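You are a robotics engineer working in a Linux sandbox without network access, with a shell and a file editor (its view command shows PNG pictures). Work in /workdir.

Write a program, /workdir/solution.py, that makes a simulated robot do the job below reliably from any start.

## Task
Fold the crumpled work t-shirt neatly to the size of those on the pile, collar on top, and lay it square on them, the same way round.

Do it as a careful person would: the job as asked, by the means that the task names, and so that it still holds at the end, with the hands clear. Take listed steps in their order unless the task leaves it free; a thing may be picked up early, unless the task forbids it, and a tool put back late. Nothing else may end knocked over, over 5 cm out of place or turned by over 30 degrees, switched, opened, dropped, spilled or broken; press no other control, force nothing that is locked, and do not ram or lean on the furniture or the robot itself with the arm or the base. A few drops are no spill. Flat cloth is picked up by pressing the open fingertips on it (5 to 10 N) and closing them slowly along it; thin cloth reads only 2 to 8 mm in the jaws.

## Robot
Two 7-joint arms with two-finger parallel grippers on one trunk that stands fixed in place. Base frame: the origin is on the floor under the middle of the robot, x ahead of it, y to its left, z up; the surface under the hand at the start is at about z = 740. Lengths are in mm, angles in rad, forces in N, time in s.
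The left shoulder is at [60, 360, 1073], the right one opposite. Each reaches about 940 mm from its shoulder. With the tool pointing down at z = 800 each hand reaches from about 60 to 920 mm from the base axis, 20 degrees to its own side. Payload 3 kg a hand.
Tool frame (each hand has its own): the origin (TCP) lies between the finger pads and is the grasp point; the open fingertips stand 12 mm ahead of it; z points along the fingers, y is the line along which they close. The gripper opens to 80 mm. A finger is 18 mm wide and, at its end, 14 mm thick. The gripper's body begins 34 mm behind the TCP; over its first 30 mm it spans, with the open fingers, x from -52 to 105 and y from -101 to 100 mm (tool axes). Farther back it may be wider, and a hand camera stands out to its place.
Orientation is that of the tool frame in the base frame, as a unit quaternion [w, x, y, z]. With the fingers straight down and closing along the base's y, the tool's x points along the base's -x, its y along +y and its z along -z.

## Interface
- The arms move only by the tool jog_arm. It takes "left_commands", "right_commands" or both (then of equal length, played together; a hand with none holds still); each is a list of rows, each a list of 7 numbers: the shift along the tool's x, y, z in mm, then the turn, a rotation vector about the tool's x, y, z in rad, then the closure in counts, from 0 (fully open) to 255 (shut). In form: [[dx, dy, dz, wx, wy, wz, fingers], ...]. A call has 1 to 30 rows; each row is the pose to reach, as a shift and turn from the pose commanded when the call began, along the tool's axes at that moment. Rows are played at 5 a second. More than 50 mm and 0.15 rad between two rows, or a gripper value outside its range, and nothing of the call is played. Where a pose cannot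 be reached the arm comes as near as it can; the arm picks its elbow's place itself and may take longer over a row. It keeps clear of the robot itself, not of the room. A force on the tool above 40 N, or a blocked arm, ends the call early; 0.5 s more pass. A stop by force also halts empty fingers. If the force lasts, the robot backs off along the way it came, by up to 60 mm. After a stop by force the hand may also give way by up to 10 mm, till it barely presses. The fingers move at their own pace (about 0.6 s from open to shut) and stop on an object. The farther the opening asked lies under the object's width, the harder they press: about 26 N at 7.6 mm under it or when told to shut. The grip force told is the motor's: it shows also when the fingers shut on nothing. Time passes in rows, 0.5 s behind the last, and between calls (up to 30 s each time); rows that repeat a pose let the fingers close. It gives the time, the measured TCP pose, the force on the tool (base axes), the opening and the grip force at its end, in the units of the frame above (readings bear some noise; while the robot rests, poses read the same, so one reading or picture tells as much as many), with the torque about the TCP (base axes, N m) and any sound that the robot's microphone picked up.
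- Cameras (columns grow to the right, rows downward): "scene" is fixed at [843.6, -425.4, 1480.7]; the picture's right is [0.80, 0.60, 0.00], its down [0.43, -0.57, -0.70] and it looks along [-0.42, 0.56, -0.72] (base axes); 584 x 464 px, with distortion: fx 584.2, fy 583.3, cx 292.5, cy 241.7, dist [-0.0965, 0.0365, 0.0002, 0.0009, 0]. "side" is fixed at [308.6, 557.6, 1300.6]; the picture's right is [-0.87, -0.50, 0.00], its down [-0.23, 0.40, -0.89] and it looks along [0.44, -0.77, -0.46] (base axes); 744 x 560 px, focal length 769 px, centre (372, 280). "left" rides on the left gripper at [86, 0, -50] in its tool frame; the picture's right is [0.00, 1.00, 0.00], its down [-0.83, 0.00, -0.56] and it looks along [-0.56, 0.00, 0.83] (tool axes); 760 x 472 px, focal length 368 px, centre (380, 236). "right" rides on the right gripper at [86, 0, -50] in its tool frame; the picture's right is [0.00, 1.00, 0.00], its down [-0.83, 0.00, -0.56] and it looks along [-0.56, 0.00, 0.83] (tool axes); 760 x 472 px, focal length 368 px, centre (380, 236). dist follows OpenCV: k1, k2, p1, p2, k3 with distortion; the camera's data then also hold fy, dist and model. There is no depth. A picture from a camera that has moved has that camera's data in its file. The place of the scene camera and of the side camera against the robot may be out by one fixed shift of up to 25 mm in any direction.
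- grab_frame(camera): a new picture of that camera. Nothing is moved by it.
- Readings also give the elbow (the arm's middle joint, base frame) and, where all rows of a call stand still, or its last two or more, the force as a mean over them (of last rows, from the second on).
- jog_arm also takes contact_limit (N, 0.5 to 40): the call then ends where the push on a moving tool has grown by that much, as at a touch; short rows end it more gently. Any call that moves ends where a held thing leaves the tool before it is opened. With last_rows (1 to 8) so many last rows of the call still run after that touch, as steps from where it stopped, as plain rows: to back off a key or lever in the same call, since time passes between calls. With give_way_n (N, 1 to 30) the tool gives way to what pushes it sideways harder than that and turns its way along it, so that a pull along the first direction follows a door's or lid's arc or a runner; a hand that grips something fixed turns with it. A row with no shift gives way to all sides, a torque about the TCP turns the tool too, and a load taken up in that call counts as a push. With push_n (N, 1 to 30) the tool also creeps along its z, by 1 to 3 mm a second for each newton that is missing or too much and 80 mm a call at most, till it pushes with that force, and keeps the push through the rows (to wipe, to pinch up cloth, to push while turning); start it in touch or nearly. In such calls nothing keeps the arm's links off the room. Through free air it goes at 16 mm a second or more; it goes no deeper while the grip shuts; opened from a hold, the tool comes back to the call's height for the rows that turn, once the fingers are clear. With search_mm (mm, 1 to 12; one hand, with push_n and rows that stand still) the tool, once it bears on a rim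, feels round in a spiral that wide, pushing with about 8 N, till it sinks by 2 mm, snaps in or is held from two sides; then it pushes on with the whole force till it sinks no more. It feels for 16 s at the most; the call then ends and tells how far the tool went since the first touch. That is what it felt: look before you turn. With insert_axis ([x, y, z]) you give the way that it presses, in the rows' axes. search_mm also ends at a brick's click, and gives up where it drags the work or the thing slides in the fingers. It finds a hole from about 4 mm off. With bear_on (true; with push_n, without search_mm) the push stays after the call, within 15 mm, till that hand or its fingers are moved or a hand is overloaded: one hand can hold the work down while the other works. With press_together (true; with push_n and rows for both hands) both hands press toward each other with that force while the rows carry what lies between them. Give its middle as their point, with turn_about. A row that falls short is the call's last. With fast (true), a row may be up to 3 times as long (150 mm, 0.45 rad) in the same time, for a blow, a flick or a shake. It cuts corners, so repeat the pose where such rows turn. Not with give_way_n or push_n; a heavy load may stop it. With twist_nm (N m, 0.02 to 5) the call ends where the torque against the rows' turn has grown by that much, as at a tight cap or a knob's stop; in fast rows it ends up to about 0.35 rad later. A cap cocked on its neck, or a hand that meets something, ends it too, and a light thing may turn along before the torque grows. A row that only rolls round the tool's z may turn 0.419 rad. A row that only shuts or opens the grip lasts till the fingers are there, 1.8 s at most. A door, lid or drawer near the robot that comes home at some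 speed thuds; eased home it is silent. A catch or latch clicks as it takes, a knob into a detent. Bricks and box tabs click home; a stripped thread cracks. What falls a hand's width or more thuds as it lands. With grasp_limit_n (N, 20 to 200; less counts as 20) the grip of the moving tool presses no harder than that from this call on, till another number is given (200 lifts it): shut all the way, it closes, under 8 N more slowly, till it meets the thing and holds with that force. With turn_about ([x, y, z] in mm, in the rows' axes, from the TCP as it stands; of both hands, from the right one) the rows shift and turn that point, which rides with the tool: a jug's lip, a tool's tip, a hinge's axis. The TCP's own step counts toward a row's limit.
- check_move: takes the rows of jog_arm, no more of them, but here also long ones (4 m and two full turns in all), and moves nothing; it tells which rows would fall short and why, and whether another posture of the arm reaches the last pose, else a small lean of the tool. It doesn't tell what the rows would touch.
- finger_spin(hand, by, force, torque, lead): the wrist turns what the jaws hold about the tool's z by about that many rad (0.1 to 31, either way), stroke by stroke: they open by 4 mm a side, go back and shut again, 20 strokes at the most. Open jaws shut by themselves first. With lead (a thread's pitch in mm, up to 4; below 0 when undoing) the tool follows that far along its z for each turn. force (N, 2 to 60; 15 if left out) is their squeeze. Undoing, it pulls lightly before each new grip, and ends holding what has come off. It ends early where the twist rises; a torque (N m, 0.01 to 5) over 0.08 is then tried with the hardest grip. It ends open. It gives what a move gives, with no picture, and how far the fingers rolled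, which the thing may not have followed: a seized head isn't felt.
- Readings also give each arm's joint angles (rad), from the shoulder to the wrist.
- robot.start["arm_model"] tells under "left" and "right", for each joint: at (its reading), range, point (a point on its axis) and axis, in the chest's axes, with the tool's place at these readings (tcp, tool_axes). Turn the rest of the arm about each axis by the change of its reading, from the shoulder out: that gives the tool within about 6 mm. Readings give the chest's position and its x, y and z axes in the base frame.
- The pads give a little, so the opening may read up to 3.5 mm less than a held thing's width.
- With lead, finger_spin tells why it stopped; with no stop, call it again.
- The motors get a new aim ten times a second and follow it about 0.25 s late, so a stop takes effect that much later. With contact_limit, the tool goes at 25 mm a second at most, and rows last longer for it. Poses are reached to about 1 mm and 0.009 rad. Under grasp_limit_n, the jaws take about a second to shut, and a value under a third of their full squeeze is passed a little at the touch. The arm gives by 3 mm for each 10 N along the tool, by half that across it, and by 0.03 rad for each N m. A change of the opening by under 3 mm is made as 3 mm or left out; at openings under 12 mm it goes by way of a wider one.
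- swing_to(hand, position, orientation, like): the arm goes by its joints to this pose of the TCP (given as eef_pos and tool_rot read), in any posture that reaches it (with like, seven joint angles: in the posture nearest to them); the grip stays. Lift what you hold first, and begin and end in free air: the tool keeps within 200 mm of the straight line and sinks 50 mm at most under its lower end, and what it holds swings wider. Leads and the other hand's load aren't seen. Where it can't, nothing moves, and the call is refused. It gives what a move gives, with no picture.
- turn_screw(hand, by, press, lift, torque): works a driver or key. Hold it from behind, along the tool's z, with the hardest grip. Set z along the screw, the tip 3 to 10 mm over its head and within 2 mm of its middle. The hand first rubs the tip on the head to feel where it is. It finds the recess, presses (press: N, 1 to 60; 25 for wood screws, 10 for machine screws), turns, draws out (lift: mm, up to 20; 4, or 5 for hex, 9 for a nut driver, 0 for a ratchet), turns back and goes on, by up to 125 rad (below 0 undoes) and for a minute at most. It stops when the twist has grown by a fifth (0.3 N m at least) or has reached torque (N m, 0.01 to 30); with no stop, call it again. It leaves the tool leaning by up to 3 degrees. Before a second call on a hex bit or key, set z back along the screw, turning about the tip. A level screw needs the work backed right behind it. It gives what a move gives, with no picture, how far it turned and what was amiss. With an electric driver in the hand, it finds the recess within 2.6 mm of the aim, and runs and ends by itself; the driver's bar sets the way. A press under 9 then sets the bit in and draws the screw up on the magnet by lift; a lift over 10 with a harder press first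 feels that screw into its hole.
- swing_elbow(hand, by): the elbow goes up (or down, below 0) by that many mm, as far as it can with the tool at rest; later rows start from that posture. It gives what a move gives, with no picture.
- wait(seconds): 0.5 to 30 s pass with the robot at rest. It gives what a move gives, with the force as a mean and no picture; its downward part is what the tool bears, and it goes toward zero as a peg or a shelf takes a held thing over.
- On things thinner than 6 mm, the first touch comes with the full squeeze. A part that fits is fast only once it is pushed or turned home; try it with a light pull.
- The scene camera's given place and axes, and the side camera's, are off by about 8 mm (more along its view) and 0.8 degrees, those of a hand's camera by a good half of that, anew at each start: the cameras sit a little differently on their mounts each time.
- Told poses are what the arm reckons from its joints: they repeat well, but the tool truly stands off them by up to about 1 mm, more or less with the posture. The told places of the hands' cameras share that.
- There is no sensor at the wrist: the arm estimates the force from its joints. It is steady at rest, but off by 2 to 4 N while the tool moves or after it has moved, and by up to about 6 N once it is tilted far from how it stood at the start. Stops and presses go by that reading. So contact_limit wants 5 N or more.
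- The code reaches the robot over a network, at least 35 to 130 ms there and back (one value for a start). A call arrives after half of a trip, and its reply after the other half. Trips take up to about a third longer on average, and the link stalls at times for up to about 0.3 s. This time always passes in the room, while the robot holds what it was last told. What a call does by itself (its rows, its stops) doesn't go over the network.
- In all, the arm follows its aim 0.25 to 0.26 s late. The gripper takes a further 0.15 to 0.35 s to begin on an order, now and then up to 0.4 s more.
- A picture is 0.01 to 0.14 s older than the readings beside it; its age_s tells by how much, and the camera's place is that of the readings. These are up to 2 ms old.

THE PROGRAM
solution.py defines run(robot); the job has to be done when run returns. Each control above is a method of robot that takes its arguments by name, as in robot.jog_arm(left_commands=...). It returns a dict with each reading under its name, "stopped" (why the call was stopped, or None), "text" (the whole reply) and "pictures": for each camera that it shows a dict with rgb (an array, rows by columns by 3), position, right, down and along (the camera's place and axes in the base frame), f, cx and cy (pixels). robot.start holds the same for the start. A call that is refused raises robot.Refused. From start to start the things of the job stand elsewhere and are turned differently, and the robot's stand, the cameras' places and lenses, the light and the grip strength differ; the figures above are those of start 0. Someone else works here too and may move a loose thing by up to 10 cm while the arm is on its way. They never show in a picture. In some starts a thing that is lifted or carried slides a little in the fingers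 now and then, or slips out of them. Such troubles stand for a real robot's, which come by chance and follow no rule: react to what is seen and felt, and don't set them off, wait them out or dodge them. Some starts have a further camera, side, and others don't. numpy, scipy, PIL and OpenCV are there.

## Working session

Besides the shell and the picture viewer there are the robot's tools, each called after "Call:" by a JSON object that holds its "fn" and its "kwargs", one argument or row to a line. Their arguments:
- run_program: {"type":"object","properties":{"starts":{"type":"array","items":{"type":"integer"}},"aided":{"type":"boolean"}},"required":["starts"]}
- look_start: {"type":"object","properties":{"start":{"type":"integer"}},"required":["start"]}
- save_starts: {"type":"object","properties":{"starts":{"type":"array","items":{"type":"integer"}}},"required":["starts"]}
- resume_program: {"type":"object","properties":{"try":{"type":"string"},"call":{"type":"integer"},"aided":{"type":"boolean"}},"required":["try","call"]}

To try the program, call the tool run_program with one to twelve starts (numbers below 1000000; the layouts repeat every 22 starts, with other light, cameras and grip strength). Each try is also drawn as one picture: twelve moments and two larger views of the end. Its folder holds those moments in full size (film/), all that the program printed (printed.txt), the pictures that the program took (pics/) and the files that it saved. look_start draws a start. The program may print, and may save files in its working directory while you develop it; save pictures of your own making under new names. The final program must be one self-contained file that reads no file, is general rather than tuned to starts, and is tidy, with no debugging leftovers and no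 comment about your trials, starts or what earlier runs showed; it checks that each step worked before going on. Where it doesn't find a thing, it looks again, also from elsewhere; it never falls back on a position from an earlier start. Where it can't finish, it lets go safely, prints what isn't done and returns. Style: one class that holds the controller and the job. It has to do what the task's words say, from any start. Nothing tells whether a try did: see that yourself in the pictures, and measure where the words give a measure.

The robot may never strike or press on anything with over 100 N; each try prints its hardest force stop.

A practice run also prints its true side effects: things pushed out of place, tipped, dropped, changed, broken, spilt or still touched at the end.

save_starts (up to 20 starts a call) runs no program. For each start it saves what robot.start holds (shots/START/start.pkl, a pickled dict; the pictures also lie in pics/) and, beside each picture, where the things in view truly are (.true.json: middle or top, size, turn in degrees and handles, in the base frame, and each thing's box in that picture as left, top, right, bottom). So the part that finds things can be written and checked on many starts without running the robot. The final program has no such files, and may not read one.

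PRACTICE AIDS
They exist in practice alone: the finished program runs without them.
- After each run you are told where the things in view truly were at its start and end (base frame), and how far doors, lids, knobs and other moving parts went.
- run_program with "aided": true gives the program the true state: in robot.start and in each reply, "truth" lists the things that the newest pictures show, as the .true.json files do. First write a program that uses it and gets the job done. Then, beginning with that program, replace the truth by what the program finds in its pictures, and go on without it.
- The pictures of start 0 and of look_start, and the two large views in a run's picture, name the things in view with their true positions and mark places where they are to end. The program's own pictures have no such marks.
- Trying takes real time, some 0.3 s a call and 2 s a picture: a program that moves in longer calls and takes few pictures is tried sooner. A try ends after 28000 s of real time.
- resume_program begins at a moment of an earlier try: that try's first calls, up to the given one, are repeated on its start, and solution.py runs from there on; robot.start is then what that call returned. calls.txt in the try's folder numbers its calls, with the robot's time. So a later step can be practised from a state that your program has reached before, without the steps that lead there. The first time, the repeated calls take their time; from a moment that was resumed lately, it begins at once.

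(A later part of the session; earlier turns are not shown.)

View /workdir/tmp/v.png

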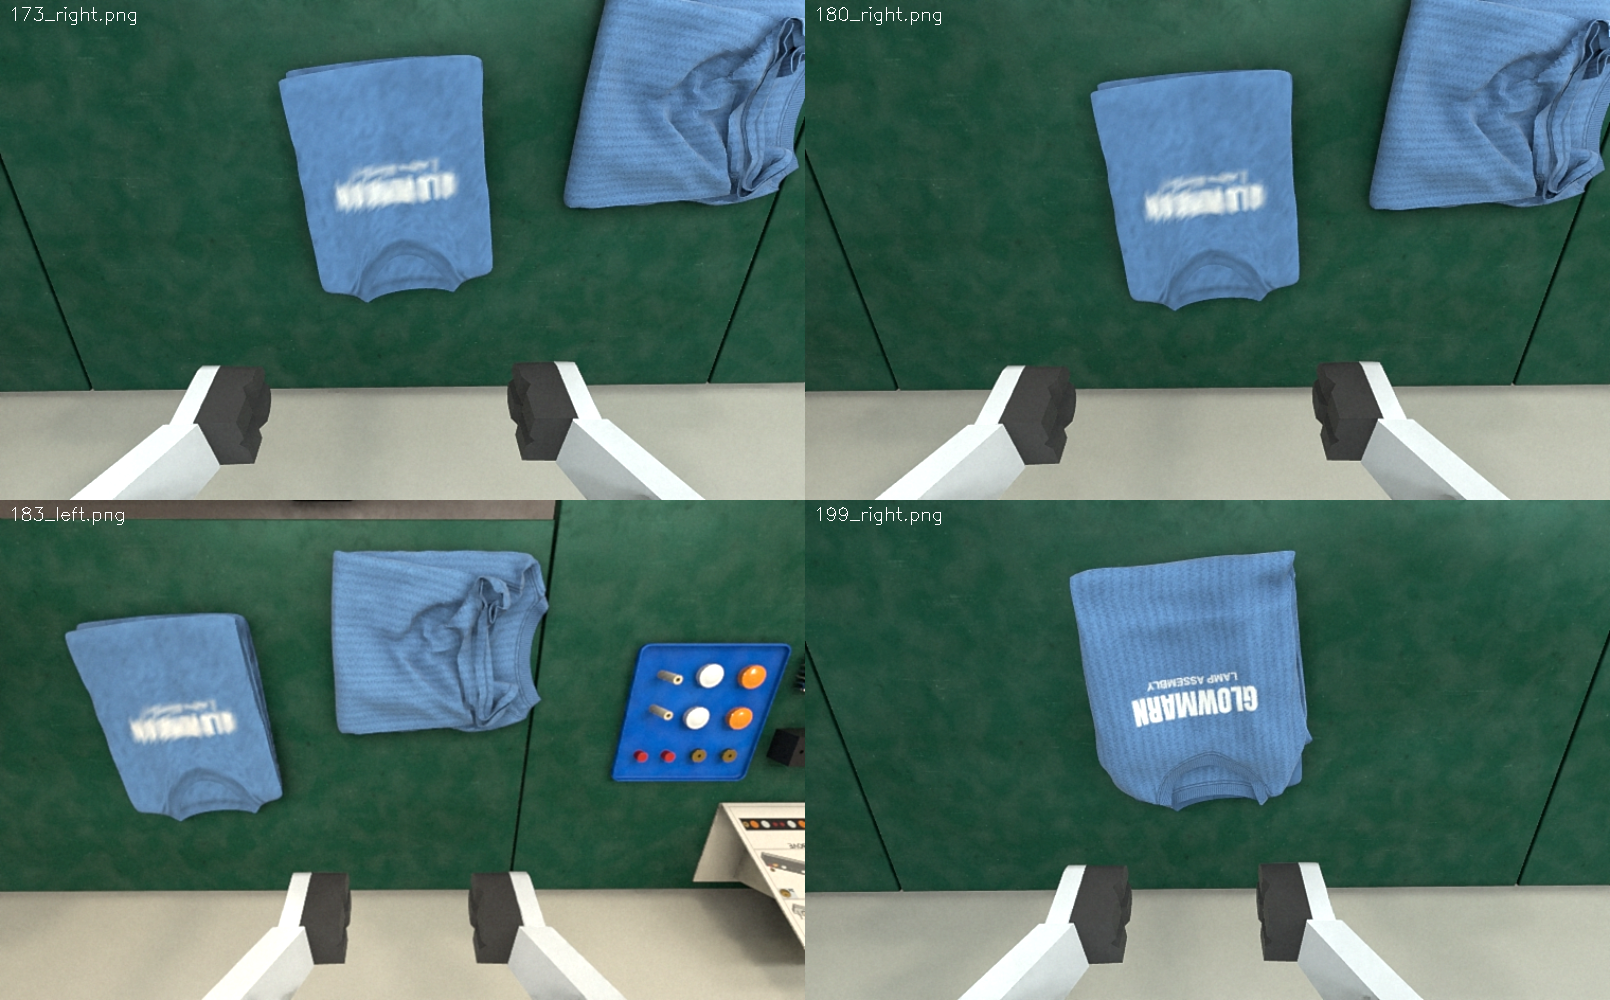

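```bash
cd /workdir; wc -l dev/main.py; sed -n 1,420p dev/main.py
```

```text
832 dev/main.py
"""Fold a crumpled t-shirt and lay it on the pile, with two arms and their hand cameras.

The shirt is untangled by hanging it from one hand after the other, laid face down across the
bench, folded at both sides and at the hem, and turned over onto the pile. Only one arm reaches
the pile, so the pile is slid between the arms for that step and slid back afterwards.

Lengths are in mm and angles in degrees, in the base frame. A hand's pose is its point, its yaw
and its lean: the angle of the fingers from straight down, as a vector that points their way.
"""
import itertools

import cv2
import numpy as np
from scipy import ndimage
from scipy.spatial.transform import Rotation

LEFT, RIGHT = 'left', 'right'
HANDS = (LEFT, RIGHT)
OTHER = {LEFT: RIGHT, RIGHT: LEFT}
SIDE = {LEFT: 1, RIGHT: -1}
OPEN, SHUT = 0, 255
UPRIGHT = (0., 0.)
DOWN = np.diag([-1., 1., -1.])

# Arm geometry.
SHOULDER = {LEFT: np.array([60., 360., 1073.]), RIGHT: np.array([60., -360., 1073.])}
TOOL_LENGTH, WRIST_OFFSET, ARM_LENGTH, FINGERTIP = 210., 88., 706., 12.

# Heights of the bench and of the top of the pile.
BENCH, PILE_TOP = 740., 779.

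# Plan view of the bench: its corner, the size of a cell and the number of cells.
MAP_CORNER, CELL, MAP_SHAPE = np.array([250., -950.]), 2., (450, 850)

# The flat shirt: its length, its neck opening, and distances from its middle line.
SHIRT_LENGTH, NECK_WIDTH, NECK_DEPTH = 660., 150., 20.
SIDE_SEAM, SLEEVE_TIP = 235., 352.

# A shirt on the pile: its size, and its middle as seen from the middle of its print.
PILE_LENGTH, PILE_WIDTH, PRINT_TO_MIDDLE = 372., 286., np.array([13., 2.])

# The folds are made a little tighter than that, since they relax when the shirt is lifted.
HALF_WIDTH, FOLDED_LENGTH = PILE_WIDTH / 2 - 5, PILE_LENGTH - 10


class ShirtFolder:
    """The controller and the job. A step that does not work raises RuntimeError."""

    def __init__(self, robot):
        self.robot = robot
        self.state = robot.start
        self.grip = {h: round(SHUT * (1 - min(self.width(h), 80) / 80)) for h in HANDS}
        self.edge = None        # x of the bench's front edge
        self.near = None        # x planned for the shirt's near fold
        self.hem = None         # y planned for the shirt's hem
        self.pile = None        # the pile's middle and yaw, as last seen
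        self.home = None        # where the pile belongs, while it is elsewhere
        self.loaded = False     # whether the shirt lies on the pile
        self.mark = PRINT_TO_MIDDLE, 0.     # the pile's middle and yaw from the print on top of it

    def note(self, *words):
        pass

    # ---------------------------------------------------------------- geometry

    @staticmethod
    def unit(angle):
        return np.array([np.cos(np.radians(angle)), np.sin(np.radians(angle))])

    @staticmethod
    def heading(vector):
        return np.degrees(np.arctan2(vector[1], vector[0]))

    @staticmethod
    def tool(yaw, lean):
        tilt = Rotation.from_rotvec(np.radians([lean[1], -lean[0], 0]))
        return (tilt * Rotation.from_euler('z', yaw, degrees=True)).as_matrix() @ DOWN

    @staticmethod
    def fingers(lean):
        """The way the fingers point."""
        tilt = np.radians(np.linalg.norm(lean))
        return np.append(np.radians(lean) * np.sinc(tilt / np.pi), -np.cos(tilt))

    def overreach(self, hand, point, lean):
        """By how much the arm is too short for a pose."""
        axis = self.fingers(lean)
        arm = point - TOOL_LENGTH * axis - SHOULDER[hand]
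        along = arm @ axis
        return np.hypot(along, np.linalg.norm(arm - along * axis) - WRIST_OFFSET) - ARM_LENGTH

    def reaches(self, hand, point, lean):
        return self.overreach(hand, point, lean) <= 0

    def reaching_lean(self, hand, point, lean):
        """The lean, bent away from the shoulder as far as the reach to a point needs."""
        if self.reaches(hand, point, lean):
            return np.array(lean, float)
        leans = np.linspace(lean, 80 * self.unit(self.heading(point - SHOULDER[hand])), 81)
        return min(leans, key=lambda bent: max(self.overreach(hand, point, bent), 0))

    def pinch_attitude(self, hand, spot, yaws, least_tilt=5.):
        """A yaw and a lean with which both fingertips reach a spot on the bench, or None."""
        for yaw in yaws:
            camera_down = self.unit(yaw) @ (spot - SHOULDER[hand][:2]) > 0
            for tilt in np.arange(least_tilt, 21 if camera_down else 36, 2.5):
                lean = tilt * self.unit(yaw if camera_down else yaw + 180)
                if self.reaches(hand, np.append(spot, BENCH) - FINGERTIP * self.fingers(lean), lean):
                    return yaw, lean
        return None

    # ---------------------------------------------------------------- motion

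    def position(self, hand):
        return np.array(self.state[hand + '_eef_pos'], float)

    def rotation(self, hand):
        w, x, y, z = self.state[hand + '_tool_rot']
        return Rotation.from_quat([x, y, z, w]).as_matrix()

    def attitude(self, hand):
        """The measured yaw, within the wrist's range, and the lean."""
        rotation = self.rotation(hand)
        lean = np.degrees(np.arccos(np.clip(-rotation[2, 2], -1, 1))) * self.unit(self.heading(rotation[:, 2]))
        yaw = self.heading((DOWN @ self.tool(0, lean).T @ rotation @ DOWN)[:, 0])
        lowest = -180 - SIDE[hand] * 60
        return (yaw - lowest) % 360 + lowest, lean

    def width(self, hand):
        return self.state[hand + '_grip_width']

    def jog(self, **arguments):
        try:
            self.state = self.robot.jog_arm(**arguments)
        except self.robot.Refused as refusal:
            raise RuntimeError(f'a move was refused: {refusal}') from refusal
        if self.state['stopped']:
            raise RuntimeError(f"a move was stopped: {self.state['stopped']}")

    def rows(self, paths, step):
        """For each hand, the points and rotations of the rows that lead through its waypoints."""
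        now = {h: np.hstack([self.position(h), *self.attitude(h)]) for h in paths}
        rows = [{h: (self.position(h), self.rotation(h)) for h in paths}]

        def add(start, goal, low, high, depth=0):
            row = {}
            for hand in paths:
                pose = start[hand] + high * (goal[hand] - start[hand])
                row[hand] = pose[:3], self.tool(pose[3], self.reaching_lean(hand, pose[:3], pose[4:]))
            turn = max(Rotation.from_matrix(rows[-1][h][1].T @ row[h][1]).magnitude() for h in paths)
            if turn > .14 and depth < 6:
                add(start, goal, low, (low + high) / 2, depth + 1)
                add(start, goal, (low + high) / 2, high, depth + 1)
            else:
                rows.append(row)

        for waypoints in zip(*paths.values()):
            goal = {h: np.hstack([old if new is None else new
                                  for old, new in zip(np.split(now[h], [3, 4]), (*waypoint, None, None))])
                    for h, waypoint in zip(paths, waypoints)}
            count = max(np.ceil(max(np.linalg.norm((goal[h] - now[h])[:3]) / step,
                                    np.linalg.norm((goal[h] - now[h])[3:]) / 7.5, 1)) for h in paths)
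            for k in np.arange(count):
                add(now, goal, k / count, (k + 1) / count)
            now = goal
        return rows[1:]

    def move(self, step=45., **paths):
        """Take the hands together through waypoints (point, yaw, lean); what is left out is kept."""
        rows = self.rows(paths, step)
        for first in range(0, len(rows), 30):
            part, commands = rows[first:first + 30], {}
            for hand in paths:
                start, turned = self.position(hand), self.rotation(hand)
                commands[hand + '_commands'] = [
                    [*(turned.T @ (row[hand][0] - start)).tolist(),
                     *Rotation.from_matrix(turned.T @ row[hand][1]).as_rotvec().tolist(), self.grip[hand]]
                    for row in part]
            self.jog(**commands)
            for hand in paths:
                if np.linalg.norm(self.position(hand) - part[-1][hand][0]) > 25:
                    raise RuntimeError(f'the {hand} hand did not reach {part[-1][hand][0].round()}')

    def shift(self, hand, *offset):
        return self.position(hand) + offset

    def set_grips(self, hands, closures, **options):
        self.grip.update({h: int(closures[-1]) for h in hands})
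        self.jog(**{h + '_commands': [[0, 0, 0, 0, 0, 0, int(c)] for c in closures] for h in hands}, **options)

    def swing(self, hand, point, yaw, lean=UPRIGHT):
        """Bring an empty hand through free air to a pose, in an easy posture."""
        point = np.array(point, float)
        lean = self.reaching_lean(hand, point, lean)
        bearing = np.radians(self.heading(point - SHOULDER[hand]))
        x, y, z, w = Rotation.from_matrix(self.tool(yaw, lean)).as_quat().tolist()
        posture = [-SIDE[hand] * bearing, .5, 0, 2, 0, .9, -SIDE[hand] * (bearing - np.radians(yaw))]
        try:
            self.state = self.robot.swing_to(hand=hand, position=point.tolist(), orientation=[w, x, y, z],
                                             like=[float(q) for q in posture])
        except self.robot.Refused:
            self.note('swing refused', hand, point, yaw, lean)
            self.move(**{hand: [(point, yaw, lean)]})
        if self.state['stopped']:
            raise RuntimeError(f"a swing was stopped: {self.state['stopped']}")

    def park(self, hand):
        place = np.array([400., SIDE[hand] * 540., 1150.])
        if np.linalg.norm(self.position(hand) - place) > 20:
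            self.swing(hand, place, -SIDE[hand] * 45)

    def press(self, hands, closures):
        """Work the fingers while their tips press on the cloth. A fingertip that rubs on the bare
        bench can stop the call, which is then taken up again."""
        for _ in range(3):
            try:
                return self.set_grips(hands, closures, push_n=7)
            except RuntimeError:
                closures = closures[-1:] * 2
        self.set_grips(hands, closures)

    def pinch(self, targets, opening=40., height=BENCH + 2):
        """Pinch up cloth. For each hand, targets has a spot, the way further into the cloth from
        there, and the choice of attitudes. A hand that catches too little tries again further in."""
        hands, spots = list(targets), {}
        for attempt, enough in enumerate((2., 1.9, 1.2)):
            closure, paths = round(SHUT * (1 - (opening + 8 * attempt) / 80)), {}
            for hand in hands:
                spot, inward, *choice = targets[hand]
                spots[hand] = spot + 7 * attempt * np.asarray(inward) / np.linalg.norm(inward)
                attitude = self.pinch_attitude(hand, spots[hand], *choice)
                if attitude is None:
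                    raise RuntimeError(f'the {hand} hand cannot reach the cloth at {spot.round()}')
                point = np.append(spots[hand], height) - FINGERTIP * self.fingers(attitude[1])
                paths[hand] = [(point + [0, 0, rise], *attitude) for rise in (120, 70, 35, 15, 6)]
                self.grip[hand] = closure
            for hand in hands if attempt == 0 else ():
                self.swing(hand, *paths[hand][0])
            self.move(**{h: paths[h][2 if attempt else 1:] for h in hands})
            self.press(hands, [closure] * 4)
            self.press(hands, [(closure + SHUT) // 2, SHUT, SHUT])
            hands = [h for h in hands if self.width(h) < enough]
            if not hands:
                return spots
            self.note('missed', hands)
            self.grip.update({h: closure for h in hands})
            self.move(**{h: [(self.shift(h, 0, 0, rise),) for rise in (2, 3, 4, 5, 30)] for h in hands})
        raise RuntimeError(f'the {hands[0]} hand did not catch the cloth')

    def carry(self, step=45., **paths):
        self.move(step, **paths)
        for hand in paths:
            if self.width(hand) < .7:
                raise RuntimeError(f'the cloth slipped from the {hand} hand')

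    def let_go(self, *hands):
        """Open a little, so as not to spread the cloth, and rise clear of it."""
        self.set_grips(hands, [145] * 3)
        self.move(**{h: [(self.shift(h, 0, 0, 90),)] for h in hands})

    def tension(self):
        self.set_grips(HANDS, [SHUT] * 3)
        return (self.state['right_ft_force'][1] - self.state['left_ft_force'][1]) / 2

    def stretch(self, most, step):
        """Widen the slack cloth between the hands until it pulls; returns the span."""
        slack = self.tension()
        while (span := self.position(LEFT)[1] - self.position(RIGHT)[1]) < most:
            self.carry(12, left=[(self.shift(LEFT, 0, step, 0),)])
            pull = self.tension() - slack
            self.note('pull', span + step, pull)
            if pull > 2.5:
                return span + step
        return span

    @staticmethod
    def arc(start, end, rise, yaw, lean, tilt, count=6):
        """Waypoints of a low arc that folds cloth over towards the robot."""
        angles = np.pi * np.arange(1, count + 1) / count
        return [(np.append(start + t * (end - start), BENCH + 29 + rise * np.sin(angle)), yaw,
                 (1 - t) * lean + t * np.array([tilt, 0.]))
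                for angle, t in zip(angles, (1 - np.cos(angles)) / 2)]

    # ---------------------------------------------------------------- vision

    def picture(self, hand):
        return self.robot.grab_frame(camera=hand)['pictures'][hand]

    def look(self, hand, x, y, z=1330.):
        """A picture of the bench from above, with the other hand out of the way."""
        self.park(OTHER[hand])
        self.swing(hand, [x, y, z], 0, (-12., 0.))
        return self.picture(hand)

    @staticmethod
    def cells():
        return MAP_CORNER + CELL * np.stack(np.indices(MAP_SHAPE), -1)

    def classify(self, picture, height):
        """Plan views at a height of where a picture shows cloth, the bench, and white print."""
        rays = np.dstack([self.cells(), np.full(MAP_SHAPE, height)]) - np.asarray(picture['position'])
        depth = np.maximum(rays @ picture['along'], 1.)
        column = picture['f'] * (rays @ picture['right']) / depth + picture['cx'] - .5
        row = picture['f'] * (rays @ picture['down']) / depth + picture['cy'] - .5
        smooth = cv2.GaussianBlur(np.asarray(picture['rgb'], np.float32), (0, 0), .8)
        rgb = cv2.remap(smooth, column.astype(np.float32), row.astype(np.float32), cv2.INTER_LINEAR)
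        light = rgb.sum(2) + 1
        red, green, blue = np.moveaxis(rgb, 2, 0) / light
        bench = (green - blue > .03) & (red < .28) & (light > 25)
        if bench.sum() < 2000:
            raise RuntimeError('the bench is not in view')
        bluish = (blue - green > .1 - np.median((green - blue)[bench])) & (blue - red > .08) & (light > 60)
        plastic = ndimage.binary_opening(bluish & (red < .15) & (blue - green > .18), iterations=2)
        cloth = bluish & ~ndimage.binary_dilation(plastic, iterations=12)
        cloth = ndimage.binary_opening(ndimage.binary_closing(cloth))
        filled = ndimage.binary_fill_holes(cloth)
        white = filled & ~cloth & (light > (np.median(light[cloth]) if cloth.any() else 0))
        return filled, bench, white

    @staticmethod
    def area(mask):
        return mask.sum() * CELL ** 2

    @staticmethod
    def parts(mask):
        """The connected parts of a plan view that could be a garment, the largest first."""
        labels, count = ndimage.label(mask)
        areas = np.bincount(labels.ravel(), minlength=count + 1)[1:] * CELL ** 2
        return [labels == k + 1 for k in np.argsort(-areas) if areas[k] > 8000]

    @staticmethod
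    def outline(mask):
        contours, _ = cv2.findContours(mask.astype(np.uint8), cv2.RETR_EXTERNAL, cv2.CHAIN_APPROX_NONE)
        points = MAP_CORNER + CELL * max(contours, key=len)[:, 0, ::-1]
        return ndimage.gaussian_filter1d(points, 1.2, axis=0, mode='wrap')

    @staticmethod
    def farthest(points, direction):
        if not len(points):
            raise RuntimeError('the shirt has not the shape that was expected')
        return points[np.argmax(points @ np.asarray(direction, float))]

    def inside(self, mask, point, radius):
        """The middle of the cloth that lies within a radius of a point on its outline."""
        cells = self.cells()[mask]
        return cells[np.linalg.norm(cells - point, axis=1) < radius].mean(0)

    def extent(self, mask, axis, at, half=12.):
        """Where a plan view begins and ends along an axis, in a band at a place on the other axis."""
        first, last = np.round((np.array([at - half, at + half]) - MAP_CORNER[1 - axis]) / CELL).astype(int)
        band = np.moveaxis(mask, axis, 0)[:, first:last + 1]
        band = band[:, band.any(0)]
        if not band.size:
            raise RuntimeError('the shirt has not the shape that was expected')
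        ends = np.median(np.argmax(band, 0)), len(band) - 1 - np.median(np.argmax(band[::-1], 0))
        return MAP_CORNER[axis] + CELL * np.array(ends)

    def neck(self, mask, facing, within):
        """The two collar tips, the farther first, of a neck opening that faces about a heading."""
        points = self.outline(mask)
        hull = np.sort(cv2.convexHull(points.astype(np.float32), returnPoints=False)[:, 0])
        best = 5.3, None
        for first, last in zip(hull, np.append(hull[1:], hull[0] + len(points))):
            pocket = points[np.arange(first, last + 1) % len(points)]
            chord = np.linalg.norm(pocket[-1] - pocket[0])
            if chord < 100:
                continue
            along = (pocket[-1] - pocket[0]) / chord
            outward = np.array([along[1], -along[0]])
            outward *= np.sign(outward @ (pocket[0] - points.mean(0)))
            share = (pocket - pocket[0]) @ along / chord
            misfit = (pocket[0] - pocket) @ outward - 4 * NECK_DEPTH * share * (1 - share)
            score = abs(chord - NECK_WIDTH) / 12 + np.sqrt(np.mean(misfit ** 2)) / 1.8
            if score < best[0] and outward @ self.unit(facing) > self.unit(within)[0]:
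                best = score, sorted(pocket[[0, -1]], key=lambda tip: -tip[0])
        self.note('neck', best)
        return best[1]

    def on_shoulder(self, points, tips, distance):
        """The point of the outline at a distance from the far collar tip, away from the neck."""
        away = (tips[0] - tips[1]) / np.linalg.norm(tips[0] - tips[1])
        ring = points[np.abs(np.linalg.norm(points - tips[0], axis=1) - distance) < 2.5]
        return self.farthest(ring[(ring - tips[0]) @ away > .5 * distance], [-away[1], away[0]])

    def rectangle(self, mask, along=0.):
        """Centre, yaw, length and width of a folded garment that lies about along a heading."""
        points = self.outline(mask)

        def box(yaw):
            axes = self.axes(yaw)
            local = points @ axes.T
            low, high = local.min(0), local.max(0)
            gap = np.minimum(local - low, high - local).min(1)
            return np.minimum(gap, 25).mean(), (low + high) / 2 @ axes, yaw, *(high - low)

        return min((box(yaw) for yaw in along + np.arange(-40, 40.1, .5)), key=lambda fit: fit[0])[1:]

    def axes(self, yaw):
        return np.array([self.unit(yaw), self.unit(yaw + 90)])

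    def footprint(self, margin):
        local = np.abs((self.cells() - self.pile[0]) @ self.axes(self.pile[1]).T)
        return (local < np.array([PILE_LENGTH, PILE_WIDTH]) / 2 + margin).all(2)

    def see_print(self, picture):
        """The middle and the yaw of the print on top of the pile, if the picture shows it."""
        cloth, _, white = self.classify(picture, PILE_TOP + 22 * self.loaded)
        found = []
        for part in self.parts(cloth):
            centre, _, length, width = self.rectangle(part)
            cells = self.cells()[white & part]
            cells = cells[np.linalg.norm(cells - centre, axis=1) < 150]
            if (-80 < length - PILE_LENGTH < 90 and -60 < width - PILE_WIDTH < 90
                    and self.area(part) > .75 * length * width and len(cells) * CELL ** 2 > 1500):
                narrow = np.linalg.eigh(np.cov(cells.T))[1][:, 0]
                found.append((cells.mean(0), (self.heading(narrow) + 90) % 180 - 90))
        return min(found, key=lambda pose: pose[0][1]) if found else None

    def find_print(self):
        """Look for the pile where it was last seen, then along the bench. Returns the picture and
```

```bash
cd /workdir; sed -n 420,900p dev/main.py
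```

```text
        """Look for the pile where it was last seen, then along the bench. Returns the picture and
        the middle and the yaw of the print on top."""
        places = [(560., -450.), (540., -150.), (600., -650.)]
        if self.pile is not None:
            places.insert(0, (np.clip(self.pile[0][0] - 90, 500, 700), min(self.pile[0][1], -50)))
        for x, y in places:
            picture = self.look(RIGHT, x, y, 1270.)
            pose = self.see_print(picture)
            if pose is not None:
                return picture, *pose
        raise RuntimeError('the pile was not found')

    def find_pile(self):
        picture, middle, yaw = self.find_print()
        self.pile = middle + self.mark[0] @ self.axes(yaw), yaw + self.mark[1]
        self.note('pile', self.pile)
        return picture

    def see_shirt(self, picture, height=BENCH + 5):
        """Plan views of the shirt and of its print, or None."""
        cloth, _, white = self.classify(picture, height)
        pile = self.footprint(25)
        parts = [part for part in self.parts(cloth) if (part & pile).sum() < .6 * part.sum()]
        parts = self.parts(parts[0] & ~pile) if parts else []
        return (parts[0], white & parts[0]) if parts else None

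    def find_shirt(self, height=BENCH + 5):
        """Look down on the shirt, from elsewhere too if it does not show."""
        for hand, x, y in ((LEFT, 560., 240.), (RIGHT, 540., -100.), (LEFT, 480., 450.)):
            seen = self.see_shirt(self.look(hand, x, y), height)
            if seen is not None:
                return seen
        raise RuntimeError('the shirt was not found')

    def survey(self):
        """Find the pile and the bench's edge, and choose where the shirt is folded."""
        cloth, bench, _ = self.classify(self.find_pile(), BENCH)
        centre, yaw = self.pile
        self.edge = self.extent(ndimage.binary_opening(cloth | bench, iterations=4), 0, centre[1] + 150, 150)[0]
        self.near = float(np.clip(self.edge - 5, 440, max(480, self.edge - 38)))
        pile_side = centre[1] + (PILE_WIDTH + PILE_LENGTH * abs(self.unit(yaw)[1])) / 2
        left_limit = SHOULDER[LEFT][1] - np.sqrt(860 ** 2 - (self.near + 230 - SHOULDER[LEFT][0]) ** 2)
        self.hem = max(-200., pile_side + 70, left_limit)
        self.note('edge', self.edge, 'near', self.near, 'hem', self.hem)

    # ---------------------------------------------------------------- untangling

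    def hang_and_trail(self, hand, x, end_y):
        """Let the shirt hang from a hand and trail it over the bench, its lowest point last."""
        side = SIDE[hand]
        yaw, top = -side * 90, np.array([x, end_y - side * 430, 1540])
        while not self.reaches(hand, top, self.reaching_lean(hand, top, (60, -side * 25))):
            top += [0, side * 10, -2]
        self.carry(**{hand: [(self.shift(hand, 0, 0, 200), yaw),
                             ([x, (self.position(hand)[1] + top[1]) / 2, 1300], yaw, (40, 0)),
                             (top, yaw, (60, -side * 25))]})
        self.set_grips([hand], [SHUT] * 3)
        self.carry(35, **{hand: [([x, end_y - side * 130, 1340], yaw, (45, 0)), ([x, end_y, 1250], yaw, (30, 0))]})

    def take_tail(self, hand, x, y):
        """Pinch the end of the shirt that trails on the bench towards this hand's side."""
        side = SIDE[hand]
        for further in (0, 120):
            self.swing(hand, [x - 20, y + side * further, 1020], -side * 90, (0, side * 20))
            seen = self.see_shirt(self.picture(hand))
            if seen is not None:
                tip = self.farthest(self.outline(seen[0]), [0, side])
                if side * (tip[1] - self.position(hand)[1]) < 170:
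                    spot = self.inside(seen[0], tip, 25)
                    self.note('tail', hand, tip, spot)
                    return self.pinch({hand: (spot, spot - tip, [-side * 90])}, 36.)
        raise RuntimeError('the lowest point of the shirt was not found')

    def untangle(self):
        """From the collar's end of a heap to a hem corner in the right hand and a sleeve in the left."""
        shirt, _ = self.find_shirt(BENCH + 12)
        points = self.outline(shirt)
        tips = self.neck(shirt, 0, 180)
        end = -1 if tips is not None and np.mean(tips, 0)[1] < points[:, 1].mean() - 50 else 1
        points = points[(points[:, 0] > self.edge + 15) & (np.linalg.norm(points - SHOULDER[LEFT][:2], axis=1) < 830)]
        tip = self.farthest(points, [0, end])
        spot = self.inside(shirt, tip, 50)
        self.note('heap', end, spot)
        self.pinch({LEFT: (spot, spot - tip, [-90, -180])}, 50., BENCH + 6)
        x = max(570., self.edge + 90)
        self.hang_and_trail(LEFT, x, 400.)
        self.take_tail(RIGHT, x, 40.)
        self.carry(right=[(self.shift(RIGHT, 0, 0, 120),)])
        self.set_grips([LEFT], [OPEN] * 3)
        self.park(LEFT)
        self.hang_and_trail(RIGHT, x, self.hem - 40)
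        self.take_tail(LEFT, x, self.hem + 350)

    def lay_diagonal(self):
        """Stretch the shirt between the hands and lay it out; the right hand keeps its corner."""
        self.carry(left=[(self.shift(LEFT, 0, 0, 150),), ([640, self.hem + 610, 1280], -90, (30, 0))],
                   right=[(None,), ([640, self.hem, 1280], 90, (30, 0))])
        y = {RIGHT: self.hem, LEFT: self.hem + self.stretch(730, 30)}
        near = float(np.clip(self.edge - 20, 440, 510))
        for step, *points in ((45, (900, 1270, 60)), (35, (910, 1200, 55), (near + 70, 830, 0), (near, 775, 0))):
            self.carry(step, **{h: [([x, y[h], z], None, (tilt, 0)) for x, z, tilt in points] for h in HANDS})
        self.let_go(LEFT)

    def take_side(self):
        """Take the shoulder on the side of the held hem corner, and lay the shirt out by both."""
        self.swing(LEFT, [560, self.hem + 480, 1280], 0, (-10, 0))
        seen = self.see_shirt(self.picture(LEFT))
        tips = seen and self.neck(seen[0], 50, 40)
        if tips is None:
            raise RuntimeError('the collar does not show on the spread shirt')
        points = self.outline(seen[0])
        for distance in (100, 70, 40):
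            point = self.on_shoulder(points, tips, distance)
            spot = self.inside(seen[0], point, 28)
            if self.pinch_attitude(LEFT, spot, [0]):
                break
        self.note('shoulder', distance, spot)
        self.pinch({LEFT: (spot, spot - point, [0, -180])})
        self.lift_by_side(560)
        self.lay_by_side(self.stretch(635, 20), 70 + .9 * distance, min(self.near + HALF_WIDTH, 600))

    # ---------------------------------------------------------------- folding

    def lift_by_side(self, span):
        """Hang the shirt from a shoulder in the left hand and a hem corner in the right."""
        y = {RIGHT: self.hem + 18, LEFT: self.hem + 18 + span}
        self.carry(**{h: [(self.shift(h, -10, 0, 100),), ([620, y[h], 1150], None, (20, 0)),
                          ([640, y[h], 1370 + 15 * (h == RIGHT)], None, (30, 0))] for h in HANDS})

    def lay_by_side(self, span, shoulder, middle):
        """Draw the hanging shirt flat towards the robot, its middle line to an x, and fold the held
        side back onto it. The left hand holds it as far from its middle line as shoulder says."""
        y = {RIGHT: self.hem + 18, LEFT: self.hem + 18 + span}
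        turn = {LEFT: middle - shoulder + 24, RIGHT: middle - SIDE_SEAM + 28}
        self.carry(35, **{h: [([x, y[h], z + 15 * (h == RIGHT)], None, (tilt, 0))
                              for x, z, tilt in ((880, 1370, 65), (940, 1290, 70))] for h in HANDS})
        self.carry(35, **{h: [([min(940, middle + 300), y[h], 1190], None, (50, 0)),
                              ([turn[h] + 150, y[h], 860], None, UPRIGHT),
                              ([turn[h], y[h], BENCH + 35],)] for h in HANDS})
        back = {h: max(2 * (self.near + 4 - turn[h]), 40) for h in HANDS}
        self.carry(20, **{h: [([turn[h] + share * back[h], y[h], BENCH + 33 + rise * back[h]], None, (tilt, 0))
                              for share, rise, tilt in ((.1, .23, 0), (.47, .36, 0), (.85, .19, -15), (1, 0, -15))]
                          for h in HANDS})
        self.let_go(*HANDS)

    def landmarks(self, shirt):
        """The middle of the neck, and the shoulder, sleeve tip and hem corner on the far side."""
        tips = self.neck(shirt, 90, 30)
        if tips is None:
            raise RuntimeError('the collar does not show on the flat shirt')
        points = self.outline(shirt)
        across = (tips[0] - tips[1]) / np.linalg.norm(tips[0] - tips[1])
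        down = np.array([across[1], -across[0]])
        neck = tips[0] - NECK_WIDTH / 2 * across
        shoulder = self.on_shoulder(points, tips, 138)
        hem = self.farthest(points, across + 1.2 * down)
        sleeve = self.farthest(points[(points - neck) @ down < 330], across - .25 * down)
        self.note('marks', neck, self.heading(across), shoulder, sleeve, hem, 'area', self.area(shirt))
        if not (540 < np.linalg.norm(hem - shoulder) < 680 and (hem - neck) @ across > 40):
            raise RuntimeError('the shirt does not lie flat')
        return neck, shoulder, sleeve, hem

    def lies_ready(self, shirt, neck, shoulder, sleeve, hem):
        """Whether the shirt lies smooth and straight, with its near side folded to the right width."""
        near, far = np.transpose([self.extent(shirt, 0, neck[1] - v) for v in (100, 220, 340, 460, 580)]) - neck[0]
        self.note('flat', near, far, sleeve - neck, hem - neck)
        return (115 < -near[:3].min() < 162 and np.ptp(near[:3]) < 22 and near[3:].min() > near[:3].min() - 12
                and np.abs(far[2:] - SIDE_SEAM).max() < 40 and abs(neck[1] - hem[1] - SHIRT_LENGTH) < 40)

    def take_far_side(self, shoulder, hem):
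        return self.pinch({LEFT: (shoulder + [-6, -13], [-.4, -1], [0, -180]),
                           RIGHT: (hem + [-14, 16], [-.4, 1], [0, 180])})

    def turn_face_down(self):
        """Turn the shirt over by its far side until it lies ready, with the print underneath."""
        for turns in range(6):
            shirt, white = self.find_shirt()
            marks = self.landmarks(shirt)
            face_up = self.area(white) > 600
            self.note('white', self.area(white))
            if turns and not face_up and self.lies_ready(shirt, *marks):
                return shirt, *marks
            spots = self.take_far_side(marks[1], marks[3])
            span = np.linalg.norm(spots[LEFT] - spots[RIGHT]) + 25
            self.lift_by_side(span)
            self.lay_by_side(span, 195, min(self.near + HALF_WIDTH, np.inf if face_up else 600))
        raise RuntimeError('the shirt does not come to lie smooth and face down')

    def fold_far_side(self, shirt, neck, shoulder, hem):
        """Fold the far side in, so that the strip has its width and the neck is in its middle.
        Returns the x of the fold."""
        near = self.extent(shirt, 0, neck[1] - 220, 100)[0]
        fold = neck[0] + HALF_WIDTH + .5 * (HALF_WIDTH - (neck[0] - near))
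        spots, paths = self.take_far_side(shoulder, hem), {}
        for hand, middle in ((LEFT, fold + 12), (RIGHT, fold - 2)):
            start = spots[hand] + [0, SIDE[hand] * 14]
            end = np.array([min(2 * middle - start[0], start[0] - 60), start[1]])
            paths[hand] = [(np.append(start, BENCH + 30),),
                           *self.arc(start, end, .35 * (start[0] - end[0]), *self.attitude(hand), -20)]
        self.note('far fold', near, fold, spots, [path[-1][0] for path in paths.values()])
        self.carry(25, **paths)
        self.let_go(*HANDS)
        return fold

    def fold_sleeve(self, fold, neck, sleeve):
        """Draw the far sleeve, which sticks out from the fold, over onto the back."""
        shirt, _ = self.find_shirt()
        points = self.outline(shirt)
        tip = self.farthest(points[points[:, 1] > neck[1] - 330], [1, .2])
        if tip[0] < fold + 25:
            return
        spot = self.inside(shirt, tip, 36)
        spot = self.pinch({LEFT: (spot, [-1, 0], [0, -180])})[LEFT]
        end = np.array([2 * fold - sleeve[0] - 2 + np.linalg.norm(spot - tip), sleeve[1] - 10])
        self.note('sleeve', tip, spot, end)
        self.carry(30, left=self.arc(spot, end, 70, *self.attitude(LEFT), 20))
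        self.let_go(LEFT)

    def fold_hem(self):
        """Bring the hem up to the shoulders."""
        shirt, _ = self.find_shirt(BENCH + 10)
        bottom, top = np.percentile(self.outline(shirt)[:, 1], [0, 100])
        self.note('strip', bottom, top, [self.extent(shirt, 0, top - v) for v in (60, 120, 220, 340, 460, 580)])
        if abs(top - bottom - SHIRT_LENGTH) > 70:
            raise RuntimeError('the shirt did not fold into a strip')
        near, far = self.extent(shirt, 0, bottom + 55)
        x = {LEFT: far - 22, RIGHT: max(near + 22, self.edge + 16)}
        spots = {h: np.array([x[h], self.extent(shirt, 1, x[h])[0] + 22]) for h in HANDS}
        for _ in range(10):
            if self.pinch_attitude(LEFT, spots[LEFT], [-213]):
                break
            spots[LEFT] += [-2, 6]
        spots.update(self.pinch({LEFT: (spots[LEFT], [-.5, 1], [-213])}, 46., BENCH + 4))
        x, y = spots[LEFT]
        self.carry(20, left=[([x - 4, y + 10, BENCH + 45],), ([x - 12, y + 65, BENCH + 65], -190, (0, -22))])
        spots.update(self.pinch({RIGHT: (spots[RIGHT], [.3, 1], [215], 20)}, 46., BENCH + 4))
        fold, paths = top - FOLDED_LENGTH - 17, {}
        for hand, yaw, lean, lead in ((LEFT, -180, (0, -10), 60), (RIGHT, 215, (16, 11), 0)):
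            x, start = spots[hand]
            end = np.array([x, 2 * fold - start, BENCH + 50])
            while not self.reaches(hand, end, self.reaching_lean(hand, end, lean)):
                end += [0, -4, 4]
            paths[hand] = [([x, start + 10 + lead, BENCH + 60],), ([x, start + 90 + .7 * lead, BENCH + 110],),
                           ([x, fold, BENCH + 125],), ([x, end[1] - 70, end[2] + 50], yaw, lean), (end,)]
        self.note('hem fold', spots, fold, [path[-1][0] for path in paths.values()])
        self.carry(30, **paths)
        self.let_go(*HANDS)

    def measure_package(self):
        shirt, _ = self.find_shirt(BENCH + 15)
        fit = self.rectangle(shirt, 90)
        self.note('package', fit, 'fill', self.area(shirt) / (fit[2] * fit[3]))
        return fit

    # ---------------------------------------------------------------- the pile

    def strokes(self, wanted):
        """Ways to push the pile about along a vector: yaw, lean, start, direction and a cost.
        The fingers lean so that they touch only the lowest shirt, which carries the others."""
        tilt, outward = (26, 4) if self.loaded else (8, 8)
        for turn in (90, -90, 0, 180):
            depth = (PILE_WIDTH if turn % 180 else PILE_LENGTH) / 2
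            angle = self.home[1] + turn
            normal, across = self.unit(angle), self.unit(angle + 90)
            if wanted @ normal < 10:
                continue
            for slant in np.clip(wanted @ across / (wanted @ normal), -.45, .45) * np.array([1, .7, .4, 0]):
                direction = (normal + slant * across) / np.hypot(1, slant)
                for aside, bend in itertools.product((0, 10, -10, 20, -20), (0, outward)):
                    start = self.pile[0] - (depth + 9) * normal + (aside - depth * slant) * across
                    lean = tilt * normal + bend * across * np.sign(across @ (start - SHOULDER[RIGHT][:2]))
                    yield (angle + 315) % 360 - 135, lean, start, direction, abs(aside) / 5 + bend / 2

    def push_once(self, goal):
        """Make the stroke that brings the pile nearest to a goal. False if none would help."""
        wanted, best = goal - self.pile[0], (8., None)
        for yaw, lean, start, direction, cost in self.strokes(wanted):
            lowest = np.abs(self.tool(yaw, lean)[2, :2]) @ [9, 46]
            start = np.append(start, BENCH + 3.5 + lowest) - FINGERTIP * self.fingers(lean)
            direction = np.append(direction, 0)
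            lengths = np.arange(-25, min(wanted @ direction[:2], 450) + 1, 5)
            fine = [self.reaches(RIGHT, start + length * direction, lean) for length in lengths]
            if len(fine) > 6 and all(fine[:7]):
                length = lengths[np.argmin(fine + [False]) - 1]
                gain = np.linalg.norm(wanted) - np.linalg.norm(wanted - length * direction[:2]) - cost
                if gain > best[0]:
                    best = gain, (yaw, lean, start, direction, length)
        if best[1] is None:
            return False
        self.note('push', best)
        yaw, lean, start, direction, length = best[1]
        before, end = start - 25 * direction, start + length * direction
        self.park(LEFT)
        self.swing(RIGHT, before + [0, 0, 140], yaw, lean)
        self.grip[RIGHT] = 50
        self.move(right=[(before + [0, 0, rise], yaw, lean) for rise in (90, 45, 15, 0)])
        self.move(14, right=[(end, yaw, lean)])
        self.pile = self.pile[0] + length * direction[:2], self.pile[1]
        self.move(right=[(end - 25 * direction,), (end - 25 * direction + [0, 0, 140],)])
        return True

    def slide_pile(self, goal, tolerance):
        """Push the pile by its sides, with the open fingertips, to a goal; returns how far off it is."""
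        for _ in range(7):
            if np.linalg.norm(goal - self.pile[0]) < tolerance or not self.push_once(goal):
                break
            self.find_pile()
        return np.linalg.norm(goal - self.pile[0])

    def fetch_pile(self, package):
        """Slide the pile to where both hands reach it, clear of the folded shirt."""
        self.find_pile()
        centre, yaw = self.pile
        if self.home is None:
            self.home = self.pile
        clear = package[0][1] - (package[2] + PILE_WIDTH + PILE_LENGTH * abs(self.unit(yaw)[1])) / 2 - 50
        y = min(-130., clear)
        corner = [PILE_LENGTH / 2 + 5, PILE_WIDTH / 2 - 25] @ self.axes(yaw) - SHOULDER[LEFT][:2]
        self.slide_pile(np.array([min(centre[0], np.sqrt(900 ** 2 - (corner[1] + y) ** 2) - corner[0]), y]), 18)
        if np.linalg.norm(self.pile[0] + corner) > 935 or self.pile[0][1] > clear + 25:
            raise RuntimeError('the pile did not slide within reach of both hands')

    def lay_on_pile(self, package):
        """Lift the folded shirt by its bottom fold, turn it and draw it onto the pile, print up."""
        centre, turned, length, width = package
        up, across = self.unit(turned), self.unit(turned - 90)
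        middle = centre - (length / 2 - 15 - np.clip(FOLDED_LENGTH - 5 - length, 0, 15)) * up
        offset = {LEFT: width / 2 - 22, RIGHT: max(22 - width / 2, self.edge + 14 - middle[0])}
        self.pinch({LEFT: (middle + offset[LEFT] * across, up, [turned - 269], -10),
                    RIGHT: (middle + offset[RIGHT] * across, up, [turned - 70], 20)}, 56., BENCH + 8)

        def both(*points):
            return {hand: [(np.append(spot + offset[hand] * self.unit(angle), z), yaw + share * angle, lean)
                           for spot, z, angle, *leans in points for lean in [leans[hand == RIGHT]]]
                    for hand, yaw, share in ((LEFT, -179, 1), (RIGHT, 20, .78))}

        goal, yaw = self.pile
        forward, angle, high = self.unit(yaw), turned - 90, PILE_TOP + FOLDED_LENGTH + 50
        self.carry(30, **both((middle + 8 * up, BENCH + 60, angle, (-8, 0), (19, 8)),
                              (middle + 40 * up, BENCH + 160, angle, (-5, 0), (17, 17)),
                              (middle + 100 * up, BENCH + 310, angle + 10, UPRIGHT, (14, 23)),
                              (middle + 120 * up, high, angle + 25, UPRIGHT, (12, 20))))
        goal = goal + 5 * self.unit(yaw + 90)
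        far, near = goal + (PILE_LENGTH / 2 + 5) * forward, goal - (PILE_LENGTH / 2 - 16) * forward
        self.carry(35, **both((np.array([600, 150]), high, 60, UPRIGHT, (5, 9)),
                              (np.array([650, goal[1]]), high, 90 + yaw, (10, -5), (10, 0)),
                              (far, high, 90 + yaw, (35, -10), (35, 0))))
        self.set_grips(HANDS, [SHUT] * 5)
        self.carry(25, **both((far, PILE_TOP + FOLDED_LENGTH - 10, 90 + yaw, (35, -10), (35, 0)),
                              (near + 40 * forward, PILE_TOP + 60, 90 + yaw, UPRIGHT, UPRIGHT),
                              (near, PILE_TOP + 35, 90 + yaw, UPRIGHT, UPRIGHT)))
        self.loaded = True
        self.let_go(*HANDS)

    def check_stack(self):
        """How the shirt lies on the pile. From now on its print tells where the pile is."""
        picture, middle, yaw = self.find_print()
        self.mark = self.axes(yaw) @ (self.pile[0] - middle), self.pile[1] - yaw
        cloth = self.classify(picture, PILE_TOP + 12)[0]
        part = max(self.parts(cloth), key=lambda part: (part & self.footprint(0)).sum())
        local = (self.outline(part) - self.pile[0]) @ self.axes(self.pile[1]).T
        half = np.array([PILE_LENGTH, PILE_WIDTH]) / 2
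        self.note('stack', self.mark, 'over', -local.min(0) - half, local.max(0) - half)

    # ---------------------------------------------------------------- the job

    def put_down(self):
        """After a mishap: lower whatever is still held onto the bench, and free the hands."""
        holding = [h for h in HANDS if self.grip[h] == SHUT and self.width(h) > .7 and self.position(h)[2] > 830]
        x, middle = self.edge + 170, self.hem + 330
        spots = {h: [x, middle + SIDE[h] * 170 * (len(holding) - 1)] for h in holding}
        empty = [h for h in HANDS if h not in holding]
        for step in (lambda: empty and self.let_go(*empty),
                     lambda: len(holding) == 1 and self.park(empty[0]),
                     lambda: holding and self.move(**{h: [([*spots[h], self.position(h)[2]],),
                                                          ([*spots[h], 860], None, UPRIGHT)] for h in holding}),
                     lambda: holding and self.let_go(*holding)):
            try:
                step()
            except RuntimeError:
                continue

    def spread(self):
        self.untangle()
        self.lay_diagonal()
        self.take_side()

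    def fold(self):
        shirt, neck, shoulder, sleeve, hem = self.turn_face_down()
        self.fold_sleeve(self.fold_far_side(shirt, neck, shoulder, hem), neck, sleeve)
        self.fold_hem()

    def stack(self):
        self.fetch_pile(self.measure_package())
        self.lay_on_pile(self.measure_package())
        self.check_stack()
        self.slide_pile(self.home[0], 15)

    def run(self):
        self.survey()
        for _ in range(4):
            try:
                self.spread()
                self.fold()
                break
            except RuntimeError as trouble:
                self.note('TROUBLE', trouble)
                self.put_down()
        self.stack()


def run(robot):
    ShirtFolder(robot).run()
```

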